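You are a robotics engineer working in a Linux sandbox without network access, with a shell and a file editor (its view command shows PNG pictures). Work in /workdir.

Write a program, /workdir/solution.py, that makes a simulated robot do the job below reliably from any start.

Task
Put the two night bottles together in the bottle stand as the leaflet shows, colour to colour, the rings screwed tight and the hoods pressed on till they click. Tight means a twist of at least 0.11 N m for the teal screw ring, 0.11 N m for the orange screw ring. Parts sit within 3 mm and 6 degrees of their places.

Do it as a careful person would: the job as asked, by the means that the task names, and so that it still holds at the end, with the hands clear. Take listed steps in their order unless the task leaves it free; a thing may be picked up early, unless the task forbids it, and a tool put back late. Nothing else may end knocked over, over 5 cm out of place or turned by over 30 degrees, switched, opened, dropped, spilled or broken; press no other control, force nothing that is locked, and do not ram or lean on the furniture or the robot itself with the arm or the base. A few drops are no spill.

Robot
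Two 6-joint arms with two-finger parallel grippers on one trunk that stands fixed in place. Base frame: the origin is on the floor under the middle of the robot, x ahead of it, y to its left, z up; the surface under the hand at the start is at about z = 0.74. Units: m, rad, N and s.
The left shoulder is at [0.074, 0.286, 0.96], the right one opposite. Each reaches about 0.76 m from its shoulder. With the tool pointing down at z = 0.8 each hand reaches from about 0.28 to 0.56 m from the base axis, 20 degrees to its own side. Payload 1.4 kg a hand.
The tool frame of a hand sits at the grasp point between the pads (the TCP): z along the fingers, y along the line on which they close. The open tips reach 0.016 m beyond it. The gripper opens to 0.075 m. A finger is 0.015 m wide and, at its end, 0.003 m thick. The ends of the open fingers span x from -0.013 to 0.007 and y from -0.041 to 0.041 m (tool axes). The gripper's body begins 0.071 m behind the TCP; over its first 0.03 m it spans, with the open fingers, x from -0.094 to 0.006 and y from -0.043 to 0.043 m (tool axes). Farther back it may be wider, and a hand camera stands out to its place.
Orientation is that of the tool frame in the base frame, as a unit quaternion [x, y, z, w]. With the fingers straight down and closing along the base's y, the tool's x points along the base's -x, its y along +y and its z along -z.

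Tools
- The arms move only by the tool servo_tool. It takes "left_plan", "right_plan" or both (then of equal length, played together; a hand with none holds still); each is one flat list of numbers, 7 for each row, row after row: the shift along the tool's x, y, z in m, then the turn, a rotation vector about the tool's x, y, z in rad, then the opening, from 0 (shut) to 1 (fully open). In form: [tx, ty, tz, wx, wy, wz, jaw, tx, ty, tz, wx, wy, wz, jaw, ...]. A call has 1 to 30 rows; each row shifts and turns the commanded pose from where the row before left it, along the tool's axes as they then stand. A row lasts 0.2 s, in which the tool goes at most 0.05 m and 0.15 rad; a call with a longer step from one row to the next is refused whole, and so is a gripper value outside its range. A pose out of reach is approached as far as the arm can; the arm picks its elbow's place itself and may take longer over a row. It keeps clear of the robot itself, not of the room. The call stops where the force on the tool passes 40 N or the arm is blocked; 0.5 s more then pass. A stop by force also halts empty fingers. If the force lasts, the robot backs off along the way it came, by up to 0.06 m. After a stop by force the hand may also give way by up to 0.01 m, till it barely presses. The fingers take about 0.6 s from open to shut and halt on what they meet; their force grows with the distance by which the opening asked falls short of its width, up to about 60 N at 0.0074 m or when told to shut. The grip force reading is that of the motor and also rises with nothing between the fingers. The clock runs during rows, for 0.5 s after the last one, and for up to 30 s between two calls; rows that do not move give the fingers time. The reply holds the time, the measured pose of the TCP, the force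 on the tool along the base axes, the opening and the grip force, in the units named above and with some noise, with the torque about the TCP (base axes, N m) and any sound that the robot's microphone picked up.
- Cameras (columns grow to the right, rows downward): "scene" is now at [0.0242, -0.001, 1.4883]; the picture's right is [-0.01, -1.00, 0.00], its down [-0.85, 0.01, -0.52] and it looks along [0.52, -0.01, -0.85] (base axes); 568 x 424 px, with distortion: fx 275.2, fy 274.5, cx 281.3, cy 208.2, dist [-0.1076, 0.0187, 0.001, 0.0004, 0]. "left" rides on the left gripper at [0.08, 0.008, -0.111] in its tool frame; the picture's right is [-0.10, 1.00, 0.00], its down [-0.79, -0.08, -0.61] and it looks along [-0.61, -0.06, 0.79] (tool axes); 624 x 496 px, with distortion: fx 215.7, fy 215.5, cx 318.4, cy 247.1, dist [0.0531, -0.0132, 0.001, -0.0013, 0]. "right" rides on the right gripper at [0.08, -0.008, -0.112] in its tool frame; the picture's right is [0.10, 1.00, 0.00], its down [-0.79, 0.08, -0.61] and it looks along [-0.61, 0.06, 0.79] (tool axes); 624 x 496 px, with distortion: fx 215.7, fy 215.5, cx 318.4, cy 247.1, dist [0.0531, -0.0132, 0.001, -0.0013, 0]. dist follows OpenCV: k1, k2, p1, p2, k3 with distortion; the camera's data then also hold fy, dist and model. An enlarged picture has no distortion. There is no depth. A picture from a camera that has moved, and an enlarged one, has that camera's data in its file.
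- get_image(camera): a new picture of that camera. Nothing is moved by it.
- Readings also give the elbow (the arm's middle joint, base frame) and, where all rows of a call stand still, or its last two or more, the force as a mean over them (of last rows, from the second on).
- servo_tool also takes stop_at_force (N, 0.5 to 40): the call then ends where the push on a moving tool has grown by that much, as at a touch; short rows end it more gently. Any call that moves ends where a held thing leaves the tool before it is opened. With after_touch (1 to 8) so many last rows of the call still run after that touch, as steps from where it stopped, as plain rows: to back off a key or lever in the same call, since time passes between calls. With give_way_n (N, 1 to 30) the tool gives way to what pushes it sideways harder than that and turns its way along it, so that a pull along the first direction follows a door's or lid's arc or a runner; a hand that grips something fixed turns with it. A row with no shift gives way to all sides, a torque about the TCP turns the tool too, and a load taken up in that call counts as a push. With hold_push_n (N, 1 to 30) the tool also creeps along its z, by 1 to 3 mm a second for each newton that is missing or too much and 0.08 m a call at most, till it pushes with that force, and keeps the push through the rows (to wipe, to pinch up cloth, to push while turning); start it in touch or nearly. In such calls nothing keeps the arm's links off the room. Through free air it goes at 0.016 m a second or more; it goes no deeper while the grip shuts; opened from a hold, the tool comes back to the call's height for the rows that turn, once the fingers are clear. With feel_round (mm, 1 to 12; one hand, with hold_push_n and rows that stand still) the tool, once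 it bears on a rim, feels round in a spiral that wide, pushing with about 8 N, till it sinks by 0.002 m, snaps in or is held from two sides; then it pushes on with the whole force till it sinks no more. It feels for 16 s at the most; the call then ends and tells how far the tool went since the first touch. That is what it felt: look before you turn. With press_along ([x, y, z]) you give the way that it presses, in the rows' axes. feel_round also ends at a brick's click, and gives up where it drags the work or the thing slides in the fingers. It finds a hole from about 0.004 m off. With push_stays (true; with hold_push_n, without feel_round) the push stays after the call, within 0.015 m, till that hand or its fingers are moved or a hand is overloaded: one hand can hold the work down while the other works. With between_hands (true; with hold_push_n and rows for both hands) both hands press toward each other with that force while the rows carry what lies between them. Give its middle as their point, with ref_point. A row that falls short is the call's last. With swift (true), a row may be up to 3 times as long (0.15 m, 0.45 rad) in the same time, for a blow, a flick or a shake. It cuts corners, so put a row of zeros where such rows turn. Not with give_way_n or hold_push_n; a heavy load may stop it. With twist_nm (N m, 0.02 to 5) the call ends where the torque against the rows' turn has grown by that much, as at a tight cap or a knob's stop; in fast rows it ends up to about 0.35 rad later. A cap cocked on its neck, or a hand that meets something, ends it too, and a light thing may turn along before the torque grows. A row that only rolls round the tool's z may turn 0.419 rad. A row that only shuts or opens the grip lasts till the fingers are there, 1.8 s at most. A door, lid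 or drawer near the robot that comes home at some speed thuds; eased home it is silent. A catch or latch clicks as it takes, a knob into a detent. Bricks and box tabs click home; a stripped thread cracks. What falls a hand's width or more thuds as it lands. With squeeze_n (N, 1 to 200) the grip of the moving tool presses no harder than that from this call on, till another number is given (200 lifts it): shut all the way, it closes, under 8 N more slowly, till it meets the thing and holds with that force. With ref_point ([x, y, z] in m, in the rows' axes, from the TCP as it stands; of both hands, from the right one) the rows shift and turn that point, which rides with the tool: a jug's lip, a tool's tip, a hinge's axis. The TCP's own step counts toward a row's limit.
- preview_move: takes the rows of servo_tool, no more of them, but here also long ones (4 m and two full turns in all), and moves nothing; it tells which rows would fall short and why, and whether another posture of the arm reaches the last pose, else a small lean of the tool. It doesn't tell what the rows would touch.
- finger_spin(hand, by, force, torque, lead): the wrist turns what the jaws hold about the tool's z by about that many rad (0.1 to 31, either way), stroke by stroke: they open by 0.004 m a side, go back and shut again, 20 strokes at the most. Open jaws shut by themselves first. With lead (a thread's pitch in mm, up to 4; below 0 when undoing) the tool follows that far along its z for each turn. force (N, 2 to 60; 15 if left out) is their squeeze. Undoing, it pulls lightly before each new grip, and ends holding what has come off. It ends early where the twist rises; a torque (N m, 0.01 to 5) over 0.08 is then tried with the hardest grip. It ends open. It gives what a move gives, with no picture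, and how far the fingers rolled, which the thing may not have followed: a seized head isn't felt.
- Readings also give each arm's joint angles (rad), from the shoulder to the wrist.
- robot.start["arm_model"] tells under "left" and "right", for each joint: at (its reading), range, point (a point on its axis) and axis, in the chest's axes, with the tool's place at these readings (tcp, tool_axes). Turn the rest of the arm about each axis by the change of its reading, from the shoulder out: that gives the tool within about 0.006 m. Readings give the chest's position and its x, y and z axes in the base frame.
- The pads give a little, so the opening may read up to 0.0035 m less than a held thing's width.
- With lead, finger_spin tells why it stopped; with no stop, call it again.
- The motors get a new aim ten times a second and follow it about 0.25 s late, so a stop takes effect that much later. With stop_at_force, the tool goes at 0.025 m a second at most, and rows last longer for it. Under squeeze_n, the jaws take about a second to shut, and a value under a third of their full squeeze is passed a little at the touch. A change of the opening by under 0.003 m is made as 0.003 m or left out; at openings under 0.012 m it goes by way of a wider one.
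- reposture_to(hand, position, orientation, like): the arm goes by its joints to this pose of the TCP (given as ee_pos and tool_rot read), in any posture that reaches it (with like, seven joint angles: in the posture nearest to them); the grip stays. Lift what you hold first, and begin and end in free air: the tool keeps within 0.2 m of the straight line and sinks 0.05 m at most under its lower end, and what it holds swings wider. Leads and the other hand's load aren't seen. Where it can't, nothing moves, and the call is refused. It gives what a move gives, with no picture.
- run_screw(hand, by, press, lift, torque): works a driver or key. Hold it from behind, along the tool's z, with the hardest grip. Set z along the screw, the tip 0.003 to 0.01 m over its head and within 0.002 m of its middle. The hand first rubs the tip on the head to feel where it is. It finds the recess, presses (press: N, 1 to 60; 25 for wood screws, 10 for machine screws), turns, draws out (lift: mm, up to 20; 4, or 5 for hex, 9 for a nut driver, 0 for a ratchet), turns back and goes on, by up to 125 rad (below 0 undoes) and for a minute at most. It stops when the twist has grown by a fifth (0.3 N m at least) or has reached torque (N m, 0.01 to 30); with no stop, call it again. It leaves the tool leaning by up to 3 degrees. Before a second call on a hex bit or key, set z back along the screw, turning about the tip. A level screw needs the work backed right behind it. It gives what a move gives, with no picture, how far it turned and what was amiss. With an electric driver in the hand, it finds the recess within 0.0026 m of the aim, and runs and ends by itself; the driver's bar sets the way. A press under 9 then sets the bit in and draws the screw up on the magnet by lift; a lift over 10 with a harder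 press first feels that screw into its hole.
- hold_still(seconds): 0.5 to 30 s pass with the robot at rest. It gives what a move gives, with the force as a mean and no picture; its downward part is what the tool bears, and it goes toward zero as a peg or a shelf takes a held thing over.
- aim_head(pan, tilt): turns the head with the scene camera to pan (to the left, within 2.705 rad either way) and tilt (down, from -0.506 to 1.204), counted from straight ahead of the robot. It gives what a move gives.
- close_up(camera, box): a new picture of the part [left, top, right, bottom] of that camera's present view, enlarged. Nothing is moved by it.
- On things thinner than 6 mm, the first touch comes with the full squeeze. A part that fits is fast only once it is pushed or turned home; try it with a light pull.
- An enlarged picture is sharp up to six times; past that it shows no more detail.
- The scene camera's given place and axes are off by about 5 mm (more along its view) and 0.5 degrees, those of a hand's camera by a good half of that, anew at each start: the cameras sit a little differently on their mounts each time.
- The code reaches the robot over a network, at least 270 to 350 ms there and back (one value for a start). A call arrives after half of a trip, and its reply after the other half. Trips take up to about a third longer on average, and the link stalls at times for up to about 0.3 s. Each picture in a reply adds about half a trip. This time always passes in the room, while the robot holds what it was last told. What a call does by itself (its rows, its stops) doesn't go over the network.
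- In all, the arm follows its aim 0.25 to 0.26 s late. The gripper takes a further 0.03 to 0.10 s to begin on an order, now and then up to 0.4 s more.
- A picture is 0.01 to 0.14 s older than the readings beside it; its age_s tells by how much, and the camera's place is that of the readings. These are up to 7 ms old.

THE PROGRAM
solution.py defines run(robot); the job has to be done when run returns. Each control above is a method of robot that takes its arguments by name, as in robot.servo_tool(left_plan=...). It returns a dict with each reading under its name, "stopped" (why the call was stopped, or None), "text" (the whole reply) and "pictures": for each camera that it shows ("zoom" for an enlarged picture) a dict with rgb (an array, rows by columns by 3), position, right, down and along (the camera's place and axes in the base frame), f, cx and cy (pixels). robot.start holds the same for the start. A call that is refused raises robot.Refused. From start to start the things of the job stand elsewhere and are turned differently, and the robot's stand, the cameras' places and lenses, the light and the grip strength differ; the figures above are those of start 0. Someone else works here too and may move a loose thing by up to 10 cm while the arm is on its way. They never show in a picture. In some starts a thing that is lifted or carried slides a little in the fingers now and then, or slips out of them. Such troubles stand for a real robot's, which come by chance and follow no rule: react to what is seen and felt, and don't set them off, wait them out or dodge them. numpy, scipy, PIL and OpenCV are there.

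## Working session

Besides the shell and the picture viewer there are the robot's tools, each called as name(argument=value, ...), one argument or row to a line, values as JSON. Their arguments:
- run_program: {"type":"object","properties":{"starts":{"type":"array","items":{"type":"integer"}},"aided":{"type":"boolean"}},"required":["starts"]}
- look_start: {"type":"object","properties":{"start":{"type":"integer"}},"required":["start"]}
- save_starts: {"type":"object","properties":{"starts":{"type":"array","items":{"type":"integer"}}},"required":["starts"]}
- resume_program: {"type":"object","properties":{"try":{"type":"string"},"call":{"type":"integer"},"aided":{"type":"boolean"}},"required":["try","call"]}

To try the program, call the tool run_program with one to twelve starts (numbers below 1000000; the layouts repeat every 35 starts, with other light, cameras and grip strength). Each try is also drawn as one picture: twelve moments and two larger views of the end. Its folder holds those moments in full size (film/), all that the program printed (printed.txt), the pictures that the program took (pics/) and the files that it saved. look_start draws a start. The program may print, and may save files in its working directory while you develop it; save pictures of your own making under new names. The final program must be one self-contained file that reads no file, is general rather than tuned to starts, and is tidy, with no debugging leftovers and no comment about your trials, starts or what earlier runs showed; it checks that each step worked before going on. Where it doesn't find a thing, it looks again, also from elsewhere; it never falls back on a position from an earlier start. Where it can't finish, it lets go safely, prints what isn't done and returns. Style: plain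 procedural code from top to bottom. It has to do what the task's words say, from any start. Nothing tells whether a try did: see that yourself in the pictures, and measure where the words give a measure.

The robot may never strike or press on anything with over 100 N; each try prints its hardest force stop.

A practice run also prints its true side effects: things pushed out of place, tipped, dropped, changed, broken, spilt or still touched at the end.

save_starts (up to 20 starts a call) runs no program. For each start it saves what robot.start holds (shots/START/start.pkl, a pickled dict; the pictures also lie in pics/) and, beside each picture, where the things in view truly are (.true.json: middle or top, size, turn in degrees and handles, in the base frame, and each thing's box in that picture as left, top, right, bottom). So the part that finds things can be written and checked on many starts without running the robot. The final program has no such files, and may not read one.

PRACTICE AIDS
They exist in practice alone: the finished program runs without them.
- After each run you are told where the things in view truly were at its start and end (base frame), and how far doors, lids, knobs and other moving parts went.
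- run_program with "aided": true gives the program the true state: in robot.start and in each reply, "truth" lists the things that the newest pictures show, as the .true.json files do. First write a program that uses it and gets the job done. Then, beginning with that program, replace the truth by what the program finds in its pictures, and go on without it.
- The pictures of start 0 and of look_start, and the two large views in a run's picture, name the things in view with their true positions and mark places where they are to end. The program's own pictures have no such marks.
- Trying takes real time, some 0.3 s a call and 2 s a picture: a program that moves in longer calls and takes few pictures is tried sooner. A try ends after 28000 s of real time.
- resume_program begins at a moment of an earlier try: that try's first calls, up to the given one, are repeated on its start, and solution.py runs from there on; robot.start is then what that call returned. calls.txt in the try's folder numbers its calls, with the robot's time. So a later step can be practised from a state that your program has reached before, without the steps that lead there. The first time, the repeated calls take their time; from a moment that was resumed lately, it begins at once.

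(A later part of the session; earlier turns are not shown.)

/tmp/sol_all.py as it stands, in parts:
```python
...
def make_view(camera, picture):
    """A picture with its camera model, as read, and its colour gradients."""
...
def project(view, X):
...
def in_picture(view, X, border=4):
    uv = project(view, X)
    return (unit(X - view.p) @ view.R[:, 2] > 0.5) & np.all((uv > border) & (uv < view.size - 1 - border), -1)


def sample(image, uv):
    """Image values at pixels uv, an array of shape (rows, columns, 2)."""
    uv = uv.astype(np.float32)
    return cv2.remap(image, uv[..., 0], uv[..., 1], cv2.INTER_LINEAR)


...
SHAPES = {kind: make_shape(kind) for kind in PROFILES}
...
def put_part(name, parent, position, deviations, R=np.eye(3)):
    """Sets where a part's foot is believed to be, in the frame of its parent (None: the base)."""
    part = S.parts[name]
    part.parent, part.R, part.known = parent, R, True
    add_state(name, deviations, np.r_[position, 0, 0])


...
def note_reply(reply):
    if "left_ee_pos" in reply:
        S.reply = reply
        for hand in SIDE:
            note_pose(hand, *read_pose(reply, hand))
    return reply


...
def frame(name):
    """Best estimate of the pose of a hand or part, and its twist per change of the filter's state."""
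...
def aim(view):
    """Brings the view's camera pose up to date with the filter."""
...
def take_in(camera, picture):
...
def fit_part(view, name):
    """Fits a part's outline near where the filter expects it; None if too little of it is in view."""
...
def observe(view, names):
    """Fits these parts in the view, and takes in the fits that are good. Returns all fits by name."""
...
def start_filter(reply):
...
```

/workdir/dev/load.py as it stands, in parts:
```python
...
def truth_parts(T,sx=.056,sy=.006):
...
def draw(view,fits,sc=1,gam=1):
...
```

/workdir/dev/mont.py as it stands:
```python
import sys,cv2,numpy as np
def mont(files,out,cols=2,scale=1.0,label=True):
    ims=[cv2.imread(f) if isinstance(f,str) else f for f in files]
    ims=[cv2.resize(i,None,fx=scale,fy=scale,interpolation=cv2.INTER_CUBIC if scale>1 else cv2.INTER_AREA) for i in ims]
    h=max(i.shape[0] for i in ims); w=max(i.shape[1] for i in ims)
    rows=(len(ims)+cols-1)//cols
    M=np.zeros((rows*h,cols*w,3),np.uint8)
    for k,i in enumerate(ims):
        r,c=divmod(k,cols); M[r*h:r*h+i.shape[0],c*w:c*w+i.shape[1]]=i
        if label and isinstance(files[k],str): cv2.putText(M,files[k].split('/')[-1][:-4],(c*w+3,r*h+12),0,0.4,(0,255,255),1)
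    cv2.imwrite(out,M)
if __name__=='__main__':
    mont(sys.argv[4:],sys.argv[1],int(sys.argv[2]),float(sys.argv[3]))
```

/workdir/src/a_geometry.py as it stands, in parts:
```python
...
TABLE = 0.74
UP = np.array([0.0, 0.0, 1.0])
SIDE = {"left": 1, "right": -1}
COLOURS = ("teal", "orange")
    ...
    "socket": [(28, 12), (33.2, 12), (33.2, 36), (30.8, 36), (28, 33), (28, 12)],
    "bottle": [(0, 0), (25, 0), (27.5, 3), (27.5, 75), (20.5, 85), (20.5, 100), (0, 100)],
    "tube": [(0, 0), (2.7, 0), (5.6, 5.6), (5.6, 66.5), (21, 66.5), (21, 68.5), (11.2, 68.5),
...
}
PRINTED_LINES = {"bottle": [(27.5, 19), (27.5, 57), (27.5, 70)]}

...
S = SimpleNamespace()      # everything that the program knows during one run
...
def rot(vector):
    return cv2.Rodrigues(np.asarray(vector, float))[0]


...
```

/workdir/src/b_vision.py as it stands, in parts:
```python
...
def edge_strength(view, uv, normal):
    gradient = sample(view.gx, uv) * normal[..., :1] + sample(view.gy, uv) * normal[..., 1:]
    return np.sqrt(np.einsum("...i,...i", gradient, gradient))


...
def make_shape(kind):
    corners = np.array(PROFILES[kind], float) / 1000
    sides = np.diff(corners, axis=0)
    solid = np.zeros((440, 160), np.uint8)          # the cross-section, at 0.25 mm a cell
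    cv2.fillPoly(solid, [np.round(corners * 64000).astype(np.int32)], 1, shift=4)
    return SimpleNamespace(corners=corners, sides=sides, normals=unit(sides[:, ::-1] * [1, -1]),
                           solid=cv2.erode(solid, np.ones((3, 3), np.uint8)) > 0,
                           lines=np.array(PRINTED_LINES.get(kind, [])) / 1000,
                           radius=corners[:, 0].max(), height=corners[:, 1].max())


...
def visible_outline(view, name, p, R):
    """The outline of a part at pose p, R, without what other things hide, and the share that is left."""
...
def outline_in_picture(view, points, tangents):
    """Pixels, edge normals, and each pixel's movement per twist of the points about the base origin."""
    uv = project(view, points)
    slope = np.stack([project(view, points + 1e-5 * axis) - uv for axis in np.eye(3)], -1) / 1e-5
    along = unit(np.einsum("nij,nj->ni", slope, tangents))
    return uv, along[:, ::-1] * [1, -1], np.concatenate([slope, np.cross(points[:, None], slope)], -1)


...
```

View /workdir/v/m1.png

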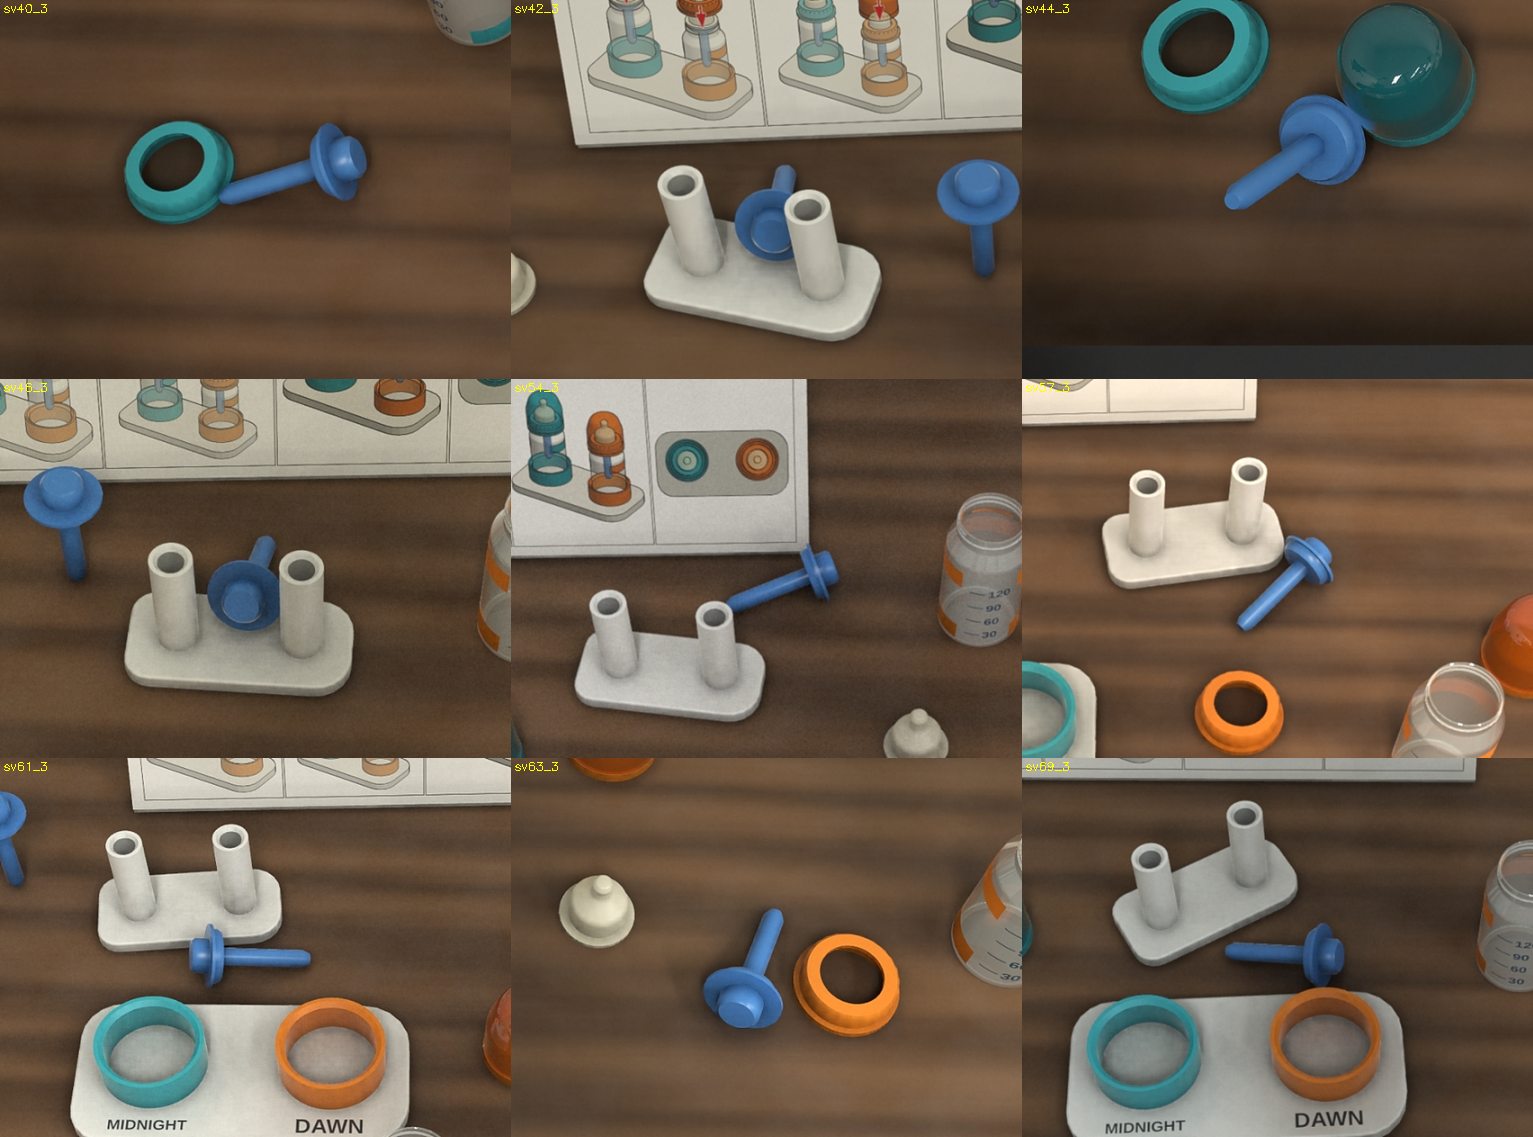

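View /workdir/v/m2.png

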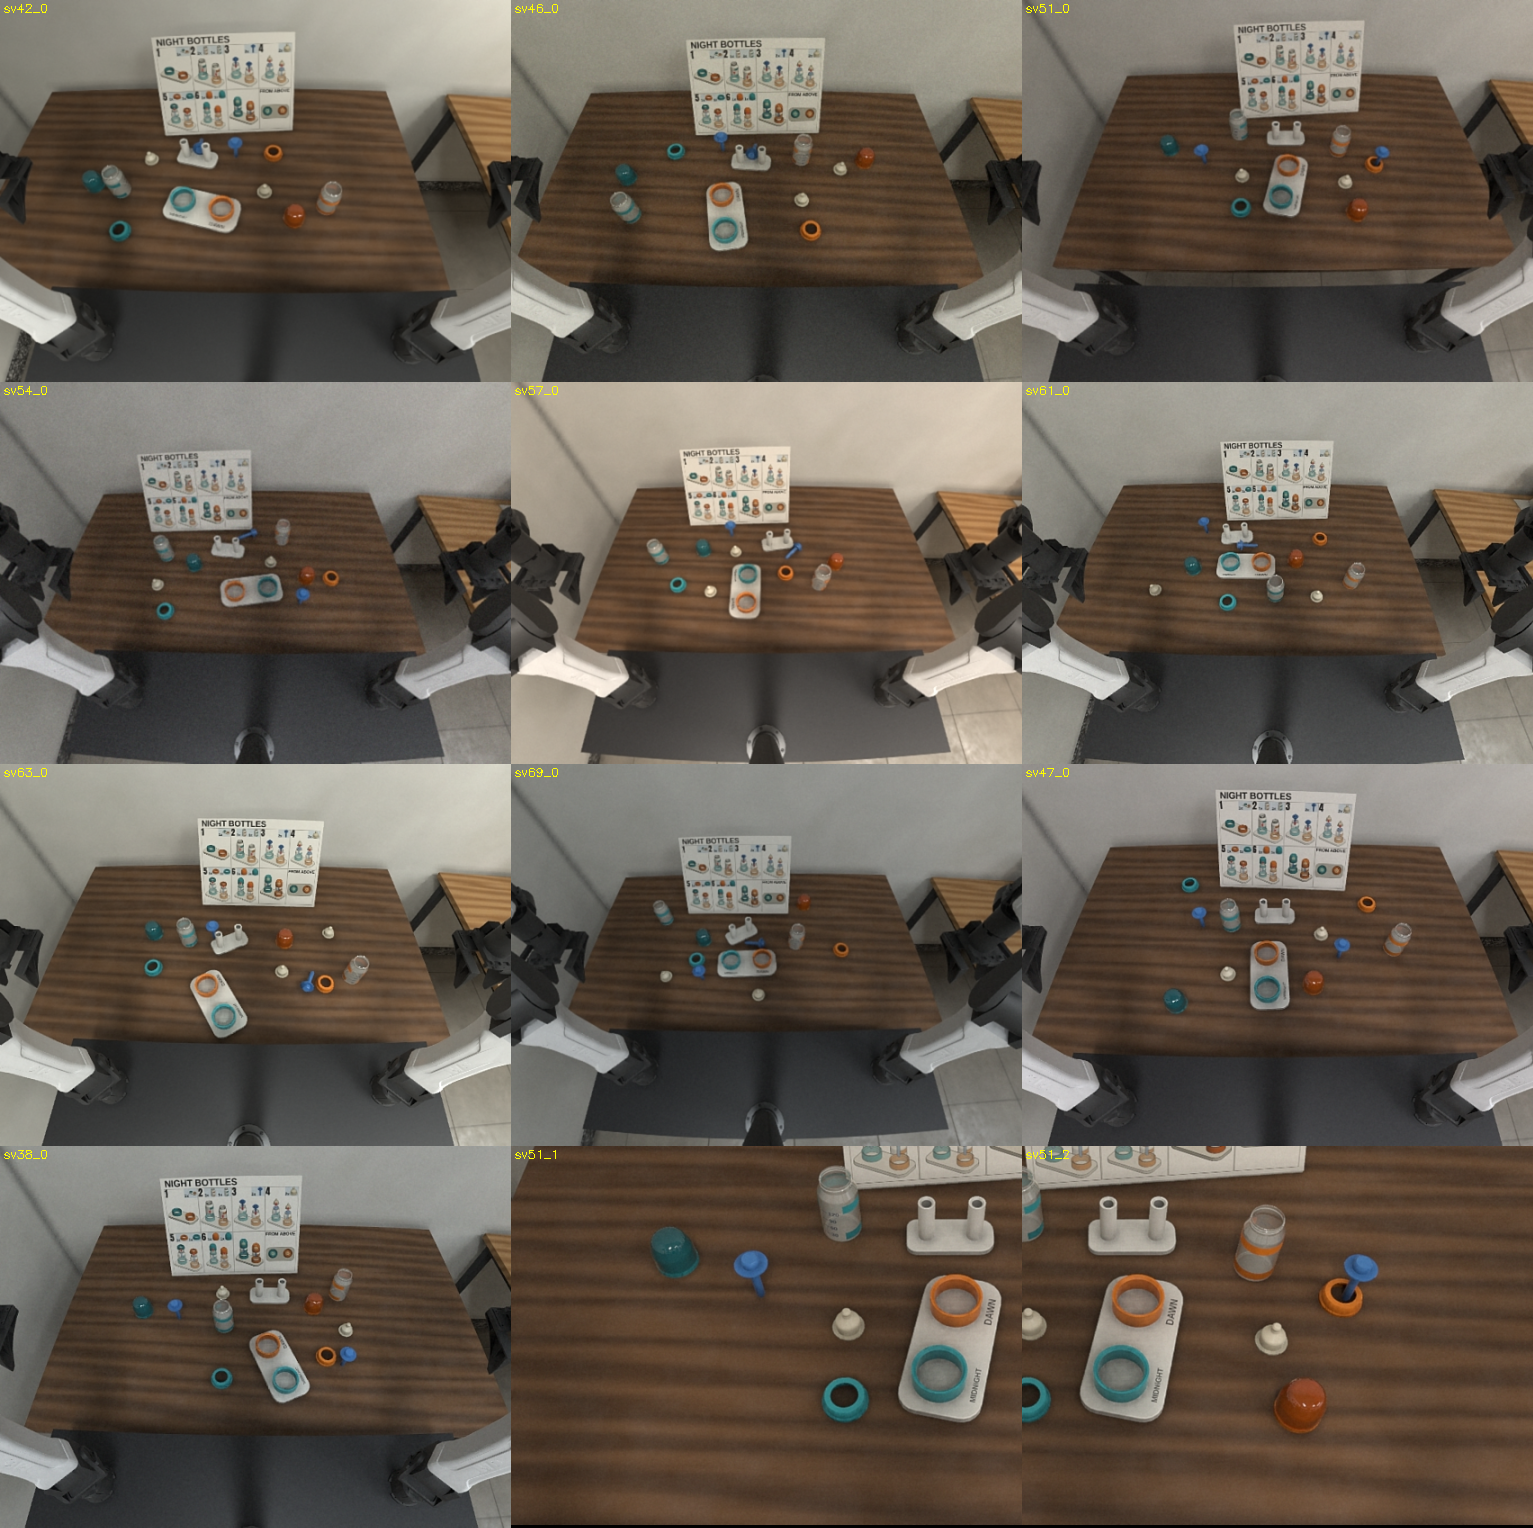

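```bash
cd /workdir && cat > dev/col1.py <<'E'
from load import *
import pickle
acc={}
for s in (40,42,44,46,51,54,57,61,63,69,47,38):
    d=pickle.load(open(f'/workdir/runs/018_start{s}/survey.pkl','rb'))
    if s in(40,69): 
        for t in d['truth']:
            if 'leaf' in t['name'] or 'holder' in t['name'] or 'stand' in t['name'] or t['tilt']: print(t)
    for p in d['pics'][1:3]:
        v=make_view('scene',p);v.p,v.R=v.read
        L=np.log(v.rgb+8);ref=np.median(L[::4,::4].reshape(-1,3),0);L=L-ref
        F=np.dstack([L[...,0]-L[...,1],L[...,1]-L[...,2],L.mean(-1)])
        acc.setdefault('table',[]).append(F[200::9,::9].reshape(-1,3))
        for n,c in truth_parts(d['truth']).items():
            k=n.split()[1];sh=SHAPES[k]
            pr={'ring':(.021,.017),'socket':(.032,.03),'hood':(.015,.04),'tube':(.012,.07),'teat':(.008,.018),'bottle':(.015,.05)}[k]
            a=np.linspace(0,6.28,30);X=c+np.c_[pr[0]*np.cos(a),pr[0]*np.sin(a),pr[1]+0*a]
            if in_picture(v,X).all(): acc.setdefault(n if k in('ring','hood','socket','bottle') else k,[]).append(sample(F,project(v,X)[None])[0])
        if p is d['pics'][1]: print(s,np.exp(ref)-8)
for k,v in acc.items():
    v=np.vstack(v);print(k,[np.round(np.percentile(v[:,i],[10,25,50,75,90]),2) for i in range(3)])
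E
cd dev && python3 col1.py
```

```text
{'name': 'bottle stand', 'centre': [0.408, -0.046, 0.758], 'size': [0.21, 0.104, 0.036], 'yaw': 5.0, 'tilt': 0, 'foot_top_z': [0.74, 0.776]}
{'name': 'vent tube', 'centre': [0.357, 0.263, 0.754], 'size': [0.042, 0.042, 0.079], 'yaw': 3.0, 'tilt': 76, 'foot_top_z': [0.716, 0.791]}
40 [83.5723 62.4475 44.2975]
42 [85.9571 66.286  47.4801]
44 [82.8515 62.9588 44.7221]
46 [86.2025 66.333  46.3337]
51 [82.18   61.3779 44.4115]
54 [84.9905 65.9013 50.0725]
57 [117.2861  86.8063  61.894 ]
61 [95.5289 73.6594 54.0972]
63 [93.2825 72.6496 53.0291]
{'name': 'bottle stand', 'centre': [0.432, 0.064, 0.758], 'size': [0.21, 0.104, 0.036], 'yaw': -87.0, 'tilt': 0, 'foot_top_z': [0.74, 0.776]}
{'name': 'vent tube', 'centre': [0.515, 0.037, 0.754], 'size': [0.042, 0.042, 0.079], 'yaw': 176.0, 'tilt': 76, 'foot_top_z': [0.716, 0.791]}
69 [78.2    61.5129 46.2905]
47 [81.8495 62.3323 47.0961]
38 [82.3558 65.191  49.3508]
table [array([-0.19, -0.01,  0.01,  0.02,  0.03]), array([-0.19, -0.04, -0.01,  0.01,  0.03]), array([-0.2 , -0.11, -0.01,  0.1 ,  0.34])]
orange socket [array([-0.18, -0.11,  0.15,  0.25,  0.29]), array([-0.19, -0.15,  0.15,  0.34,  0.43]), array([0.09, 0.23, 0.36, 0.54, 0.69])]
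teal socket [array([-0.95, -0.85, -0.58, -0.29, -0.25]), array([-0.29, -0.28, -0.26, -0.23, -0.21]), array([0.16, 0.31, 0.43, 0.57, 0.67])]
teal bottle [array([-0.94, -0.25, -0.23, -0.22, -0.2 ]), array([-0.28, -0.22, -0.21, -0.2 , -0.2 ]), array([0.24, 0.42, 0.64, 0.72, 0.78])]
teat [array([-0.21, -0.2 , -0.19, -0.18, -0.11]), array([-0.15, -0.14, -0.13, -0.11, -0.06]), array([0.21, 0.6 , 0.78, 0.89, 0.97])]
orange bottle [array([-0.22, -0.21, -0.2 , -0.16,  0.04]), array([-0.21, -0.2 , -0.19, -0.17, -0.  ]), array([0.24, 0.38, 0.53, 0.62, 0.68])]
teal ring [array([-1.09, -1.05, -0.87, -0.11, -0.01]), array([-0.3 , -0.3 , -0.28, -0.09, -0.02]), array([-0.44, -0.17,  0.21,  0.43,  0.5 ])]
teal hood [array([-1.03, -0.87, -0.72, -0.68, -0.49]), array([-0.31, -0.3 , -0.29, -0.29, -0.25]), array([-0.13,  0.01,  0.09,  0.14,  0.18])]
tube [array([-0.75, -0.72, -0.69, -0.59, -0.26]), array([-0.67, -0.65, -0.62, -0.59, -0.37]), array([0.12, 0.26, 0.37, 0.46, 0.54])]
orange ring [array([0.02, 0.08, 0.24, 0.28, 0.33]), array([-0.01,  0.04,  0.41,  0.56,  0.64]), array([-0.74, -0.31, -0.04,  0.34,  0.41])]
orange hood [array([0.25, 0.31, 0.35, 0.39, 0.42]), array([0.06, 0.1 , 0.14, 0.32, 0.46]), array([-0.1 , -0.02,  0.09,  0.15,  0.2 ])]
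```

```bash
cd /workdir && python3 - <<'E'
import re
s=open('src/a_geometry.py').read()
s=s.replace('''    "bottle": [(0, 0), (25, 0)''','''    "sleeve": [(0, 8), (10, 8), (10, 74), (0, 74)],
    "bottle": [(0, 0), (25, 0)''')
s=s.replace('''PRINTED_LINES =''','''# How far a part that is not upright can be tilted when it is at rest (degrees).
TILTS = {"bottle": (90, 180), "tube": (76, 67, 136, 180), "teat": (114, 180), "ring": (180,), "hood": (92, 180)}
PRINTED_LINES =''')
open('src/a_geometry.py','w').write(s)
s=open('src/b_vision.py').read()
s=s.replace('''    return SimpleNamespace(corners=corners, sides=sides, normals''','''    skin = [(r * np.cos(a), r * np.sin(a), h) for corner, side in zip(corners, sides)
            for r, h in np.linspace(corner, corner + side, int(np.linalg.norm(side) / 0.002) + 1, endpoint=False)
            for a in np.linspace(0, 2 * np.pi, int(np.pi * r / 0.001) + 1, endpoint=False)]
    return SimpleNamespace(corners=corners, sides=sides, skin=np.array(skin), normals''')
open('src/b_vision.py','w').write(s)
E
cat > src/e_search.py <<'E'


# ---------------------------------------------------------------- searching the table

def ramp(x, low, high):
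    return np.clip((x - low) / (high - low), 0, 1)


def table_grid(x, y, step):
    return np.stack(np.meshgrid(np.arange(*x, step), np.arange(*y, step), [TABLE], indexing="ij"), -1)[:, :, 0]


def material_maps(view):
    """How much each pixel looks like each material, judged against the colour of the table."""
    logs = np.log(view.rgb + 8)
    grid = table_grid((0.28, 0.72), (-0.55, 0.55), 0.01).reshape(-1, 3)
    grid = grid[in_picture(view, grid)]
    red, green, blue = np.moveaxis(logs - np.median(sample(logs, project(view, grid)[None])[0], axis=0), -1, 0)
    cold, bluish = ramp(green - red, 0.35, 0.5), ramp(blue - green, 0.4, 0.5)
    return {"blue": cold * bluish, "teal": cold * (1 - bluish), "orange": ramp(red - blue, 0.15, 0.3),
            "pale": ramp(blue - red, 0.12, 0.24) * (1 - cold) * ramp(green, 0.0, 0.2)}


def material_of(view, name):
    part, maps = S.parts[name], view.maps
    if part.kind == "bottle":
        return maps["pale"] + maps[part.colour]
    return maps[{"tube": "blue", "teat": "pale", "sleeve": "pale"}.get(part.kind, part.colour)]


def find_leaflet(view):
    """Finds the leaflet's lower edge, a long pale line on the table. Returns its middle and axes."""
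    grid = table_grid((0.5, 1.0), (-0.65, 0.65), 0.004)
    pale = sample(material_maps(view)["pale"], project(view, grid))
    cells = np.stack(np.mgrid[-30:31, -62:63], -1) * 0.004
    found = []
    for yaw in np.radians(np.arange(-24, 25)):
        R = rot(UP * yaw)
        depth, across = np.moveaxis(np.abs(cells @ R[:2, :2] - [0.008, 0]), -1, 0)
        inner = (depth < 0.008) & (across < LEAFLET[1] / 2)
        outer = (depth < 0.024) & (across < LEAFLET[1] / 2 + 0.016) & ~inner & (cells @ R[:2, 0] < 0.016)
        score = cv2.filter2D(pale, -1, inner / inner.sum() - outer / outer.sum())[10:95]
        found.append((score.max(), grid[10:95].reshape(-1, 3)[score.argmax()], R))
    return max(found, key=lambda f: f[0])[1:]


def resting(kind, middle, tilt, heading):
    """The pose of a part that rests on the table with its middle over this point."""
    shape = SHAPES[kind]
    R = rot(np.array([-np.sin(heading), np.cos(heading), 0]) * tilt)
    foot = middle - R[:, 2] * shape.height / 2
    return np.r_[foot[:2], TABLE - (shape.skin @ R[2]).min() * (tilt > 0)], R


def silhouette(view, kind, p, R):
    """Pixels that a part covers, and pixels just outside it."""
    cell = 0.002 * view.f[0] / np.linalg.norm(p - view.p)
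    uv = project(view, p + SHAPES[kind].skin @ R.T) / cell
    corner = uv.min(0) - 4
    mask = np.zeros((uv.max(0) - corner + 5).astype(int), np.uint8)
    mask[tuple((uv - corner + 0.5).astype(int).T)] = 1
    mask = cv2.morphologyEx(mask, cv2.MORPH_CLOSE, np.ones((2, 2)))
    rim = cv2.dilate(mask, np.ones((5, 5))) > cv2.dilate(mask, np.ones((3, 3)))
    return [(np.argwhere(cells) + corner - 0.5) * cell for cells in (cv2.erode(mask, np.ones((3, 3))), rim)] + [cell]


def claim(view, name):
    """Marks the pixels of a known part as explained."""
    p, R, _ = frame(name)
    if in_picture(view, p, -60):
        inside, _, cell = silhouette(view, S.parts[name].kind, p, R)
        for u, v in inside:
            cv2.circle(view.free, (round(u), round(v)), round(2 * cell), 0, -1)


def match(view, name, middle, tilt, heading, reach):
    """Slides a resting part by up to reach, to where its colour and outline suit the picture best."""
    kind = S.parts[name].kind
    p, R = resting(kind, middle, tilt, heading)
    result = SimpleNamespace(score=0.0, view=view, name=name, middle=middle, tilt=tilt, heading=heading)
    points, tangents, _ = visible_outline(view, name, p, R)
    if len(points) < 20:
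        return result
    uv, normal, motion = outline_in_picture(view, points, tangents)
    shifts = np.stack(np.mgrid[-8:9, -8:9], -1).reshape(-1, 2) * reach / 8
    pixels = (shifts @ motion.mean(0)[:, :2].T)[:, None]
    inside, outside = (cells[::len(cells) // 120 + 1] + pixels for cells in silhouette(view, kind, p, R)[:2])
    material = material_of(view, name) * view.free
    share = sample(view.free, inside).mean(1)
    fill = sample(material, inside).mean(1) / np.maximum(share, 0.45)
    spill = sample(material, outside).mean(1)
    every = len(uv) // 80 + 1
    edges = np.minimum(edge_strength(view, uv[::every] + pixels, normal[None, ::every]) / 0.05, 1).mean(1)
    score = (fill - spill) * (0.4 + 0.6 * edges)
    result.score, result.middle = score.max(), middle + np.r_[shifts[score.argmax()], 0]
    return result


def refine(guess):
    for reach, swing in ((0.008, 0.14), (0.003, 0.06)):
        guess = max((match(guess.view, guess.name, guess.middle, guess.tilt, guess.heading + turn, reach)
                     for turn in ((-swing, 0, swing) if np.sin(guess.tilt) > 0.1 else (0,))), key=lambda g: g.score)
    return guess


def guesses(view, name, fallen):
    """The best match of a part at each unexplained patch of its colour."""
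    kind = S.parts[name].kind
    height = 0.02 if fallen else SHAPES[kind].height * (0.8 if kind == "tube" else 0.5)
    grid = table_grid(*TABLE_AREA, 0.004) + UP * height
    mass = sample(material_of(view, name) * view.free, project(view, grid)) * in_picture(view, grid)
    mass = cv2.GaussianBlur(mass, (0, 0), SHAPES[kind].radius * 150)
    peaks = (mass == cv2.dilate(mass, np.ones((9, 9)))) & (mass > 0.2)
    poses = [(tilt, heading) for tilt in np.radians(TILTS[kind] if fallen else [0])
             for heading in np.arange(0, 2 * np.pi, np.pi / 8 if np.sin(tilt) > 0.1 else 7)]
    return [refine(max((match(view, name, peak, *pose, 0.024) for pose in poses), key=lambda g: g.score))
            for peak in grid[peaks]]


def accept(guess, views):
    p, R = resting(S.parts[guess.name].kind, guess.middle, guess.tilt, guess.heading)
    fallen = np.sin(guess.tilt) > 0.1
    put_part(guess.name, None, p, [0.006, 0.006] + ([0.002, 0.08, 0.08] if fallen else [0.0003, 0.003, 0.003]), R)
    observe(guess.view, [guess.name])
    for view in views:
        claim(aim(view), guess.name)


def search(views):
    """Looks in these views for all the parts whose place is not known, the clearest one first."""
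    for view in views:
        view.maps, view.free = material_maps(aim(view)), np.ones(view.size[::-1], np.float32)
        cv2.fillPoly(view.free, [project(view, leaflet_corners()).astype(np.int32)], 0)
        for name in S.parts:
            if S.parts[name].known:
                claim(view, name)
    for fallen, least in ((False, 0.6), (False, 0.45), (True, 0.45)):
        missing = [name for name, part in S.parts.items() if not part.known and (part.kind in TILTS or not fallen)]
        found = [guess for view in views for name in missing for guess in guesses(view, name, fallen)]
        while found:
            best = max(found, key=lambda g: g.score)
            if best.score < least:
                break
            DBG(best, found)
            accept(best, views)
            found = [refine(g) if np.linalg.norm(g.middle - best.middle) < 0.1 else g
                     for g in found if g.name != best.name and g.score > 0.2]


def leaflet_corners():
    p, R = S.leaflet
    return p + np.array([(LEAFLET[0] * up, LEAFLET[1] / 2 * side, LEAFLET[2] * up)
                         for up, side in ((0, 1), (0, -1), (1, -1), (1, 1))]) @ R.T
E
python3 - <<'E'
s=open('/workdir/src/a_geometry.py').read()
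s=s.replace('''UP = np.array''','''TABLE_AREA = (0.18, 0.85), (-0.62, 0.62)
LEAFLET = (0.07, 0.42, 0.265)       # how far it leans back, its width, its height
UP = np.array''',1)
open('/workdir/src/a_geometry.py','w').write(s)
E
cat > dev/det1.py <<'E'
import load
from load import *
def DBG(best,found):
    k=S.parts[best.name].kind
    riv=max([g.score for g in found if g.name==best.name and np.linalg.norm((g.middle-best.middle)[:2])>.02]+[0])
    oth=max([(g.score,g.name) for g in found if g.name!=best.name and (S.parts[g.name].kind!=k or k=='bottle') and np.linalg.norm((g.middle-best.middle)[:2])<.03]+[(0,'')])
    log.append('%s %.2f/%.2f/%.2f t%d'%(best.name[0]+best.name.split()[1][:3],best.score,riv,oth[0],np.degrees(best.tilt)))
load.DBG=DBG
for s in map(int,sys.argv[1:]):
    d=pickle.load(open(f'/workdir/runs/018_start{s}/survey.pkl','rb'));log=[]
    start_filter(d['start']);note_reply(d['reply']);t0=time.time()
    V=[take_in('scene',p) for p in d['pics']]
    S.leaflet=find_leaflet(V[0]);t1=time.time()
    search(V[1:3])
    print(s,'%.1f %.1f s'%(t1-t0,time.time()-t1),' | '.join(log))
    errs=[]
    for n,p in S.parts.items():
        if not p.known: print('  MISSING',n);continue
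        c=frame(n)[0]+frame(n)[1][:,2]*SHAPES[p.kind].height/2
        T=[np.linalg.norm(c[:2]-t['centre'][:2]) for t in d['truth'] if p.kind in t['name'] and (p.kind in('tube','teat') or p.colour in t['name'] or not any(k in t['name'] for k in COLOURS))]
        if T: errs.append(round(min(T)*1000))
    print('   err',errs)
    ims=[]
    for v in V:
        f={n:x for n in S.parts if S.parts[n].known and (x:=fit_part(v,n))}
        im=draw(v,f);cv2.polylines(im,[project(v,leaflet_corners()).astype(np.int32)],True,(255,0,255));ims.append(im[:421])
    cv2.imwrite(f'/workdir/v/det{s}.png',np.hstack(ims[:3]))
    if len(ims)>3: cv2.imwrite(f'/workdir/v/detz{s}.png',ims[3])
E
cd dev && python3 det1.py 40 42 44 && cd .. && python3 dev/mont.py v/m1.png 1 1 v/det40.png v/det42.png v/det44.png
```

```text
40 0.1 21.2 s tsoc 1.00/0.36/0.64 t0 | ohoo 0.99/0.64/0.47 t0 | osoc 0.98/0.31/0.78 t0 | ttea 0.98/0.97/0.44 t0 | trin 0.97/0.47/0.57 t0 | otea 0.97/0.80/0.00 t0 | orin 0.95/0.21/0.00 t0 | ttub 0.93/0.47/0.00 t0 | thoo 0.88/0.22/0.00 t0 | obot 0.87/0.85/0.75 t0 | tbot 0.86/0.58/0.45 t0 | tsle 0.72/0.65/0.00 t0 | osle 0.72/0.65/0.00 t0 | otub 0.48/0.00/0.00 t0
   err [12, 9, 12, 14, 12, 13, 46, 10, 9, 6]
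42 0.1 15.3 s ohoo 1.00/0.65/0.72 t0 | tsoc 1.00/0.43/0.70 t0 | osoc 0.99/0.29/0.89 t0 | ttea 0.98/0.97/0.00 t0 | otea 0.97/0.91/0.42 t0 | ttub 0.95/0.50/0.00 t0 | orin 0.95/0.24/0.34 t0 | trin 0.95/0.39/0.57 t0 | thoo 0.90/0.06/0.00 t0 | tbot 0.95/0.76/0.82 t0 | obot 0.87/0.76/0.46 t0 | tsle 0.71/0.70/0.00 t0 | osle 0.70/0.67/0.00 t0 | otub 0.50/0.00/0.00 t0
   err [4, 8, 6, 2, 9, 6, 58, 6, 8, 8]
44 0.2 10.8 s ohoo 1.00/0.63/0.43 t0 | tsoc 1.00/0.27/0.59 t0 | ttea 1.00/0.98/0.45 t0 | otea 0.98/0.71/0.00 t0 | trin 0.97/0.43/0.58 t0 | orin 0.97/0.42/0.26 t0 | osoc 0.97/0.16/0.41 t0 | tbot 0.96/0.83/0.89 t0 | ttub 0.94/0.68/0.00 t0 | obot 0.90/0.59/0.50 t0 | thoo 0.89/0.00/0.00 t0 | tsle 0.71/0.67/0.00 t0 | otub 0.69/0.00/0.00 t0 | osle 0.67/0.62/0.00 t0
   err [14, 13, 14, 13, 11, 14, 26, 13, 14, 15]
```

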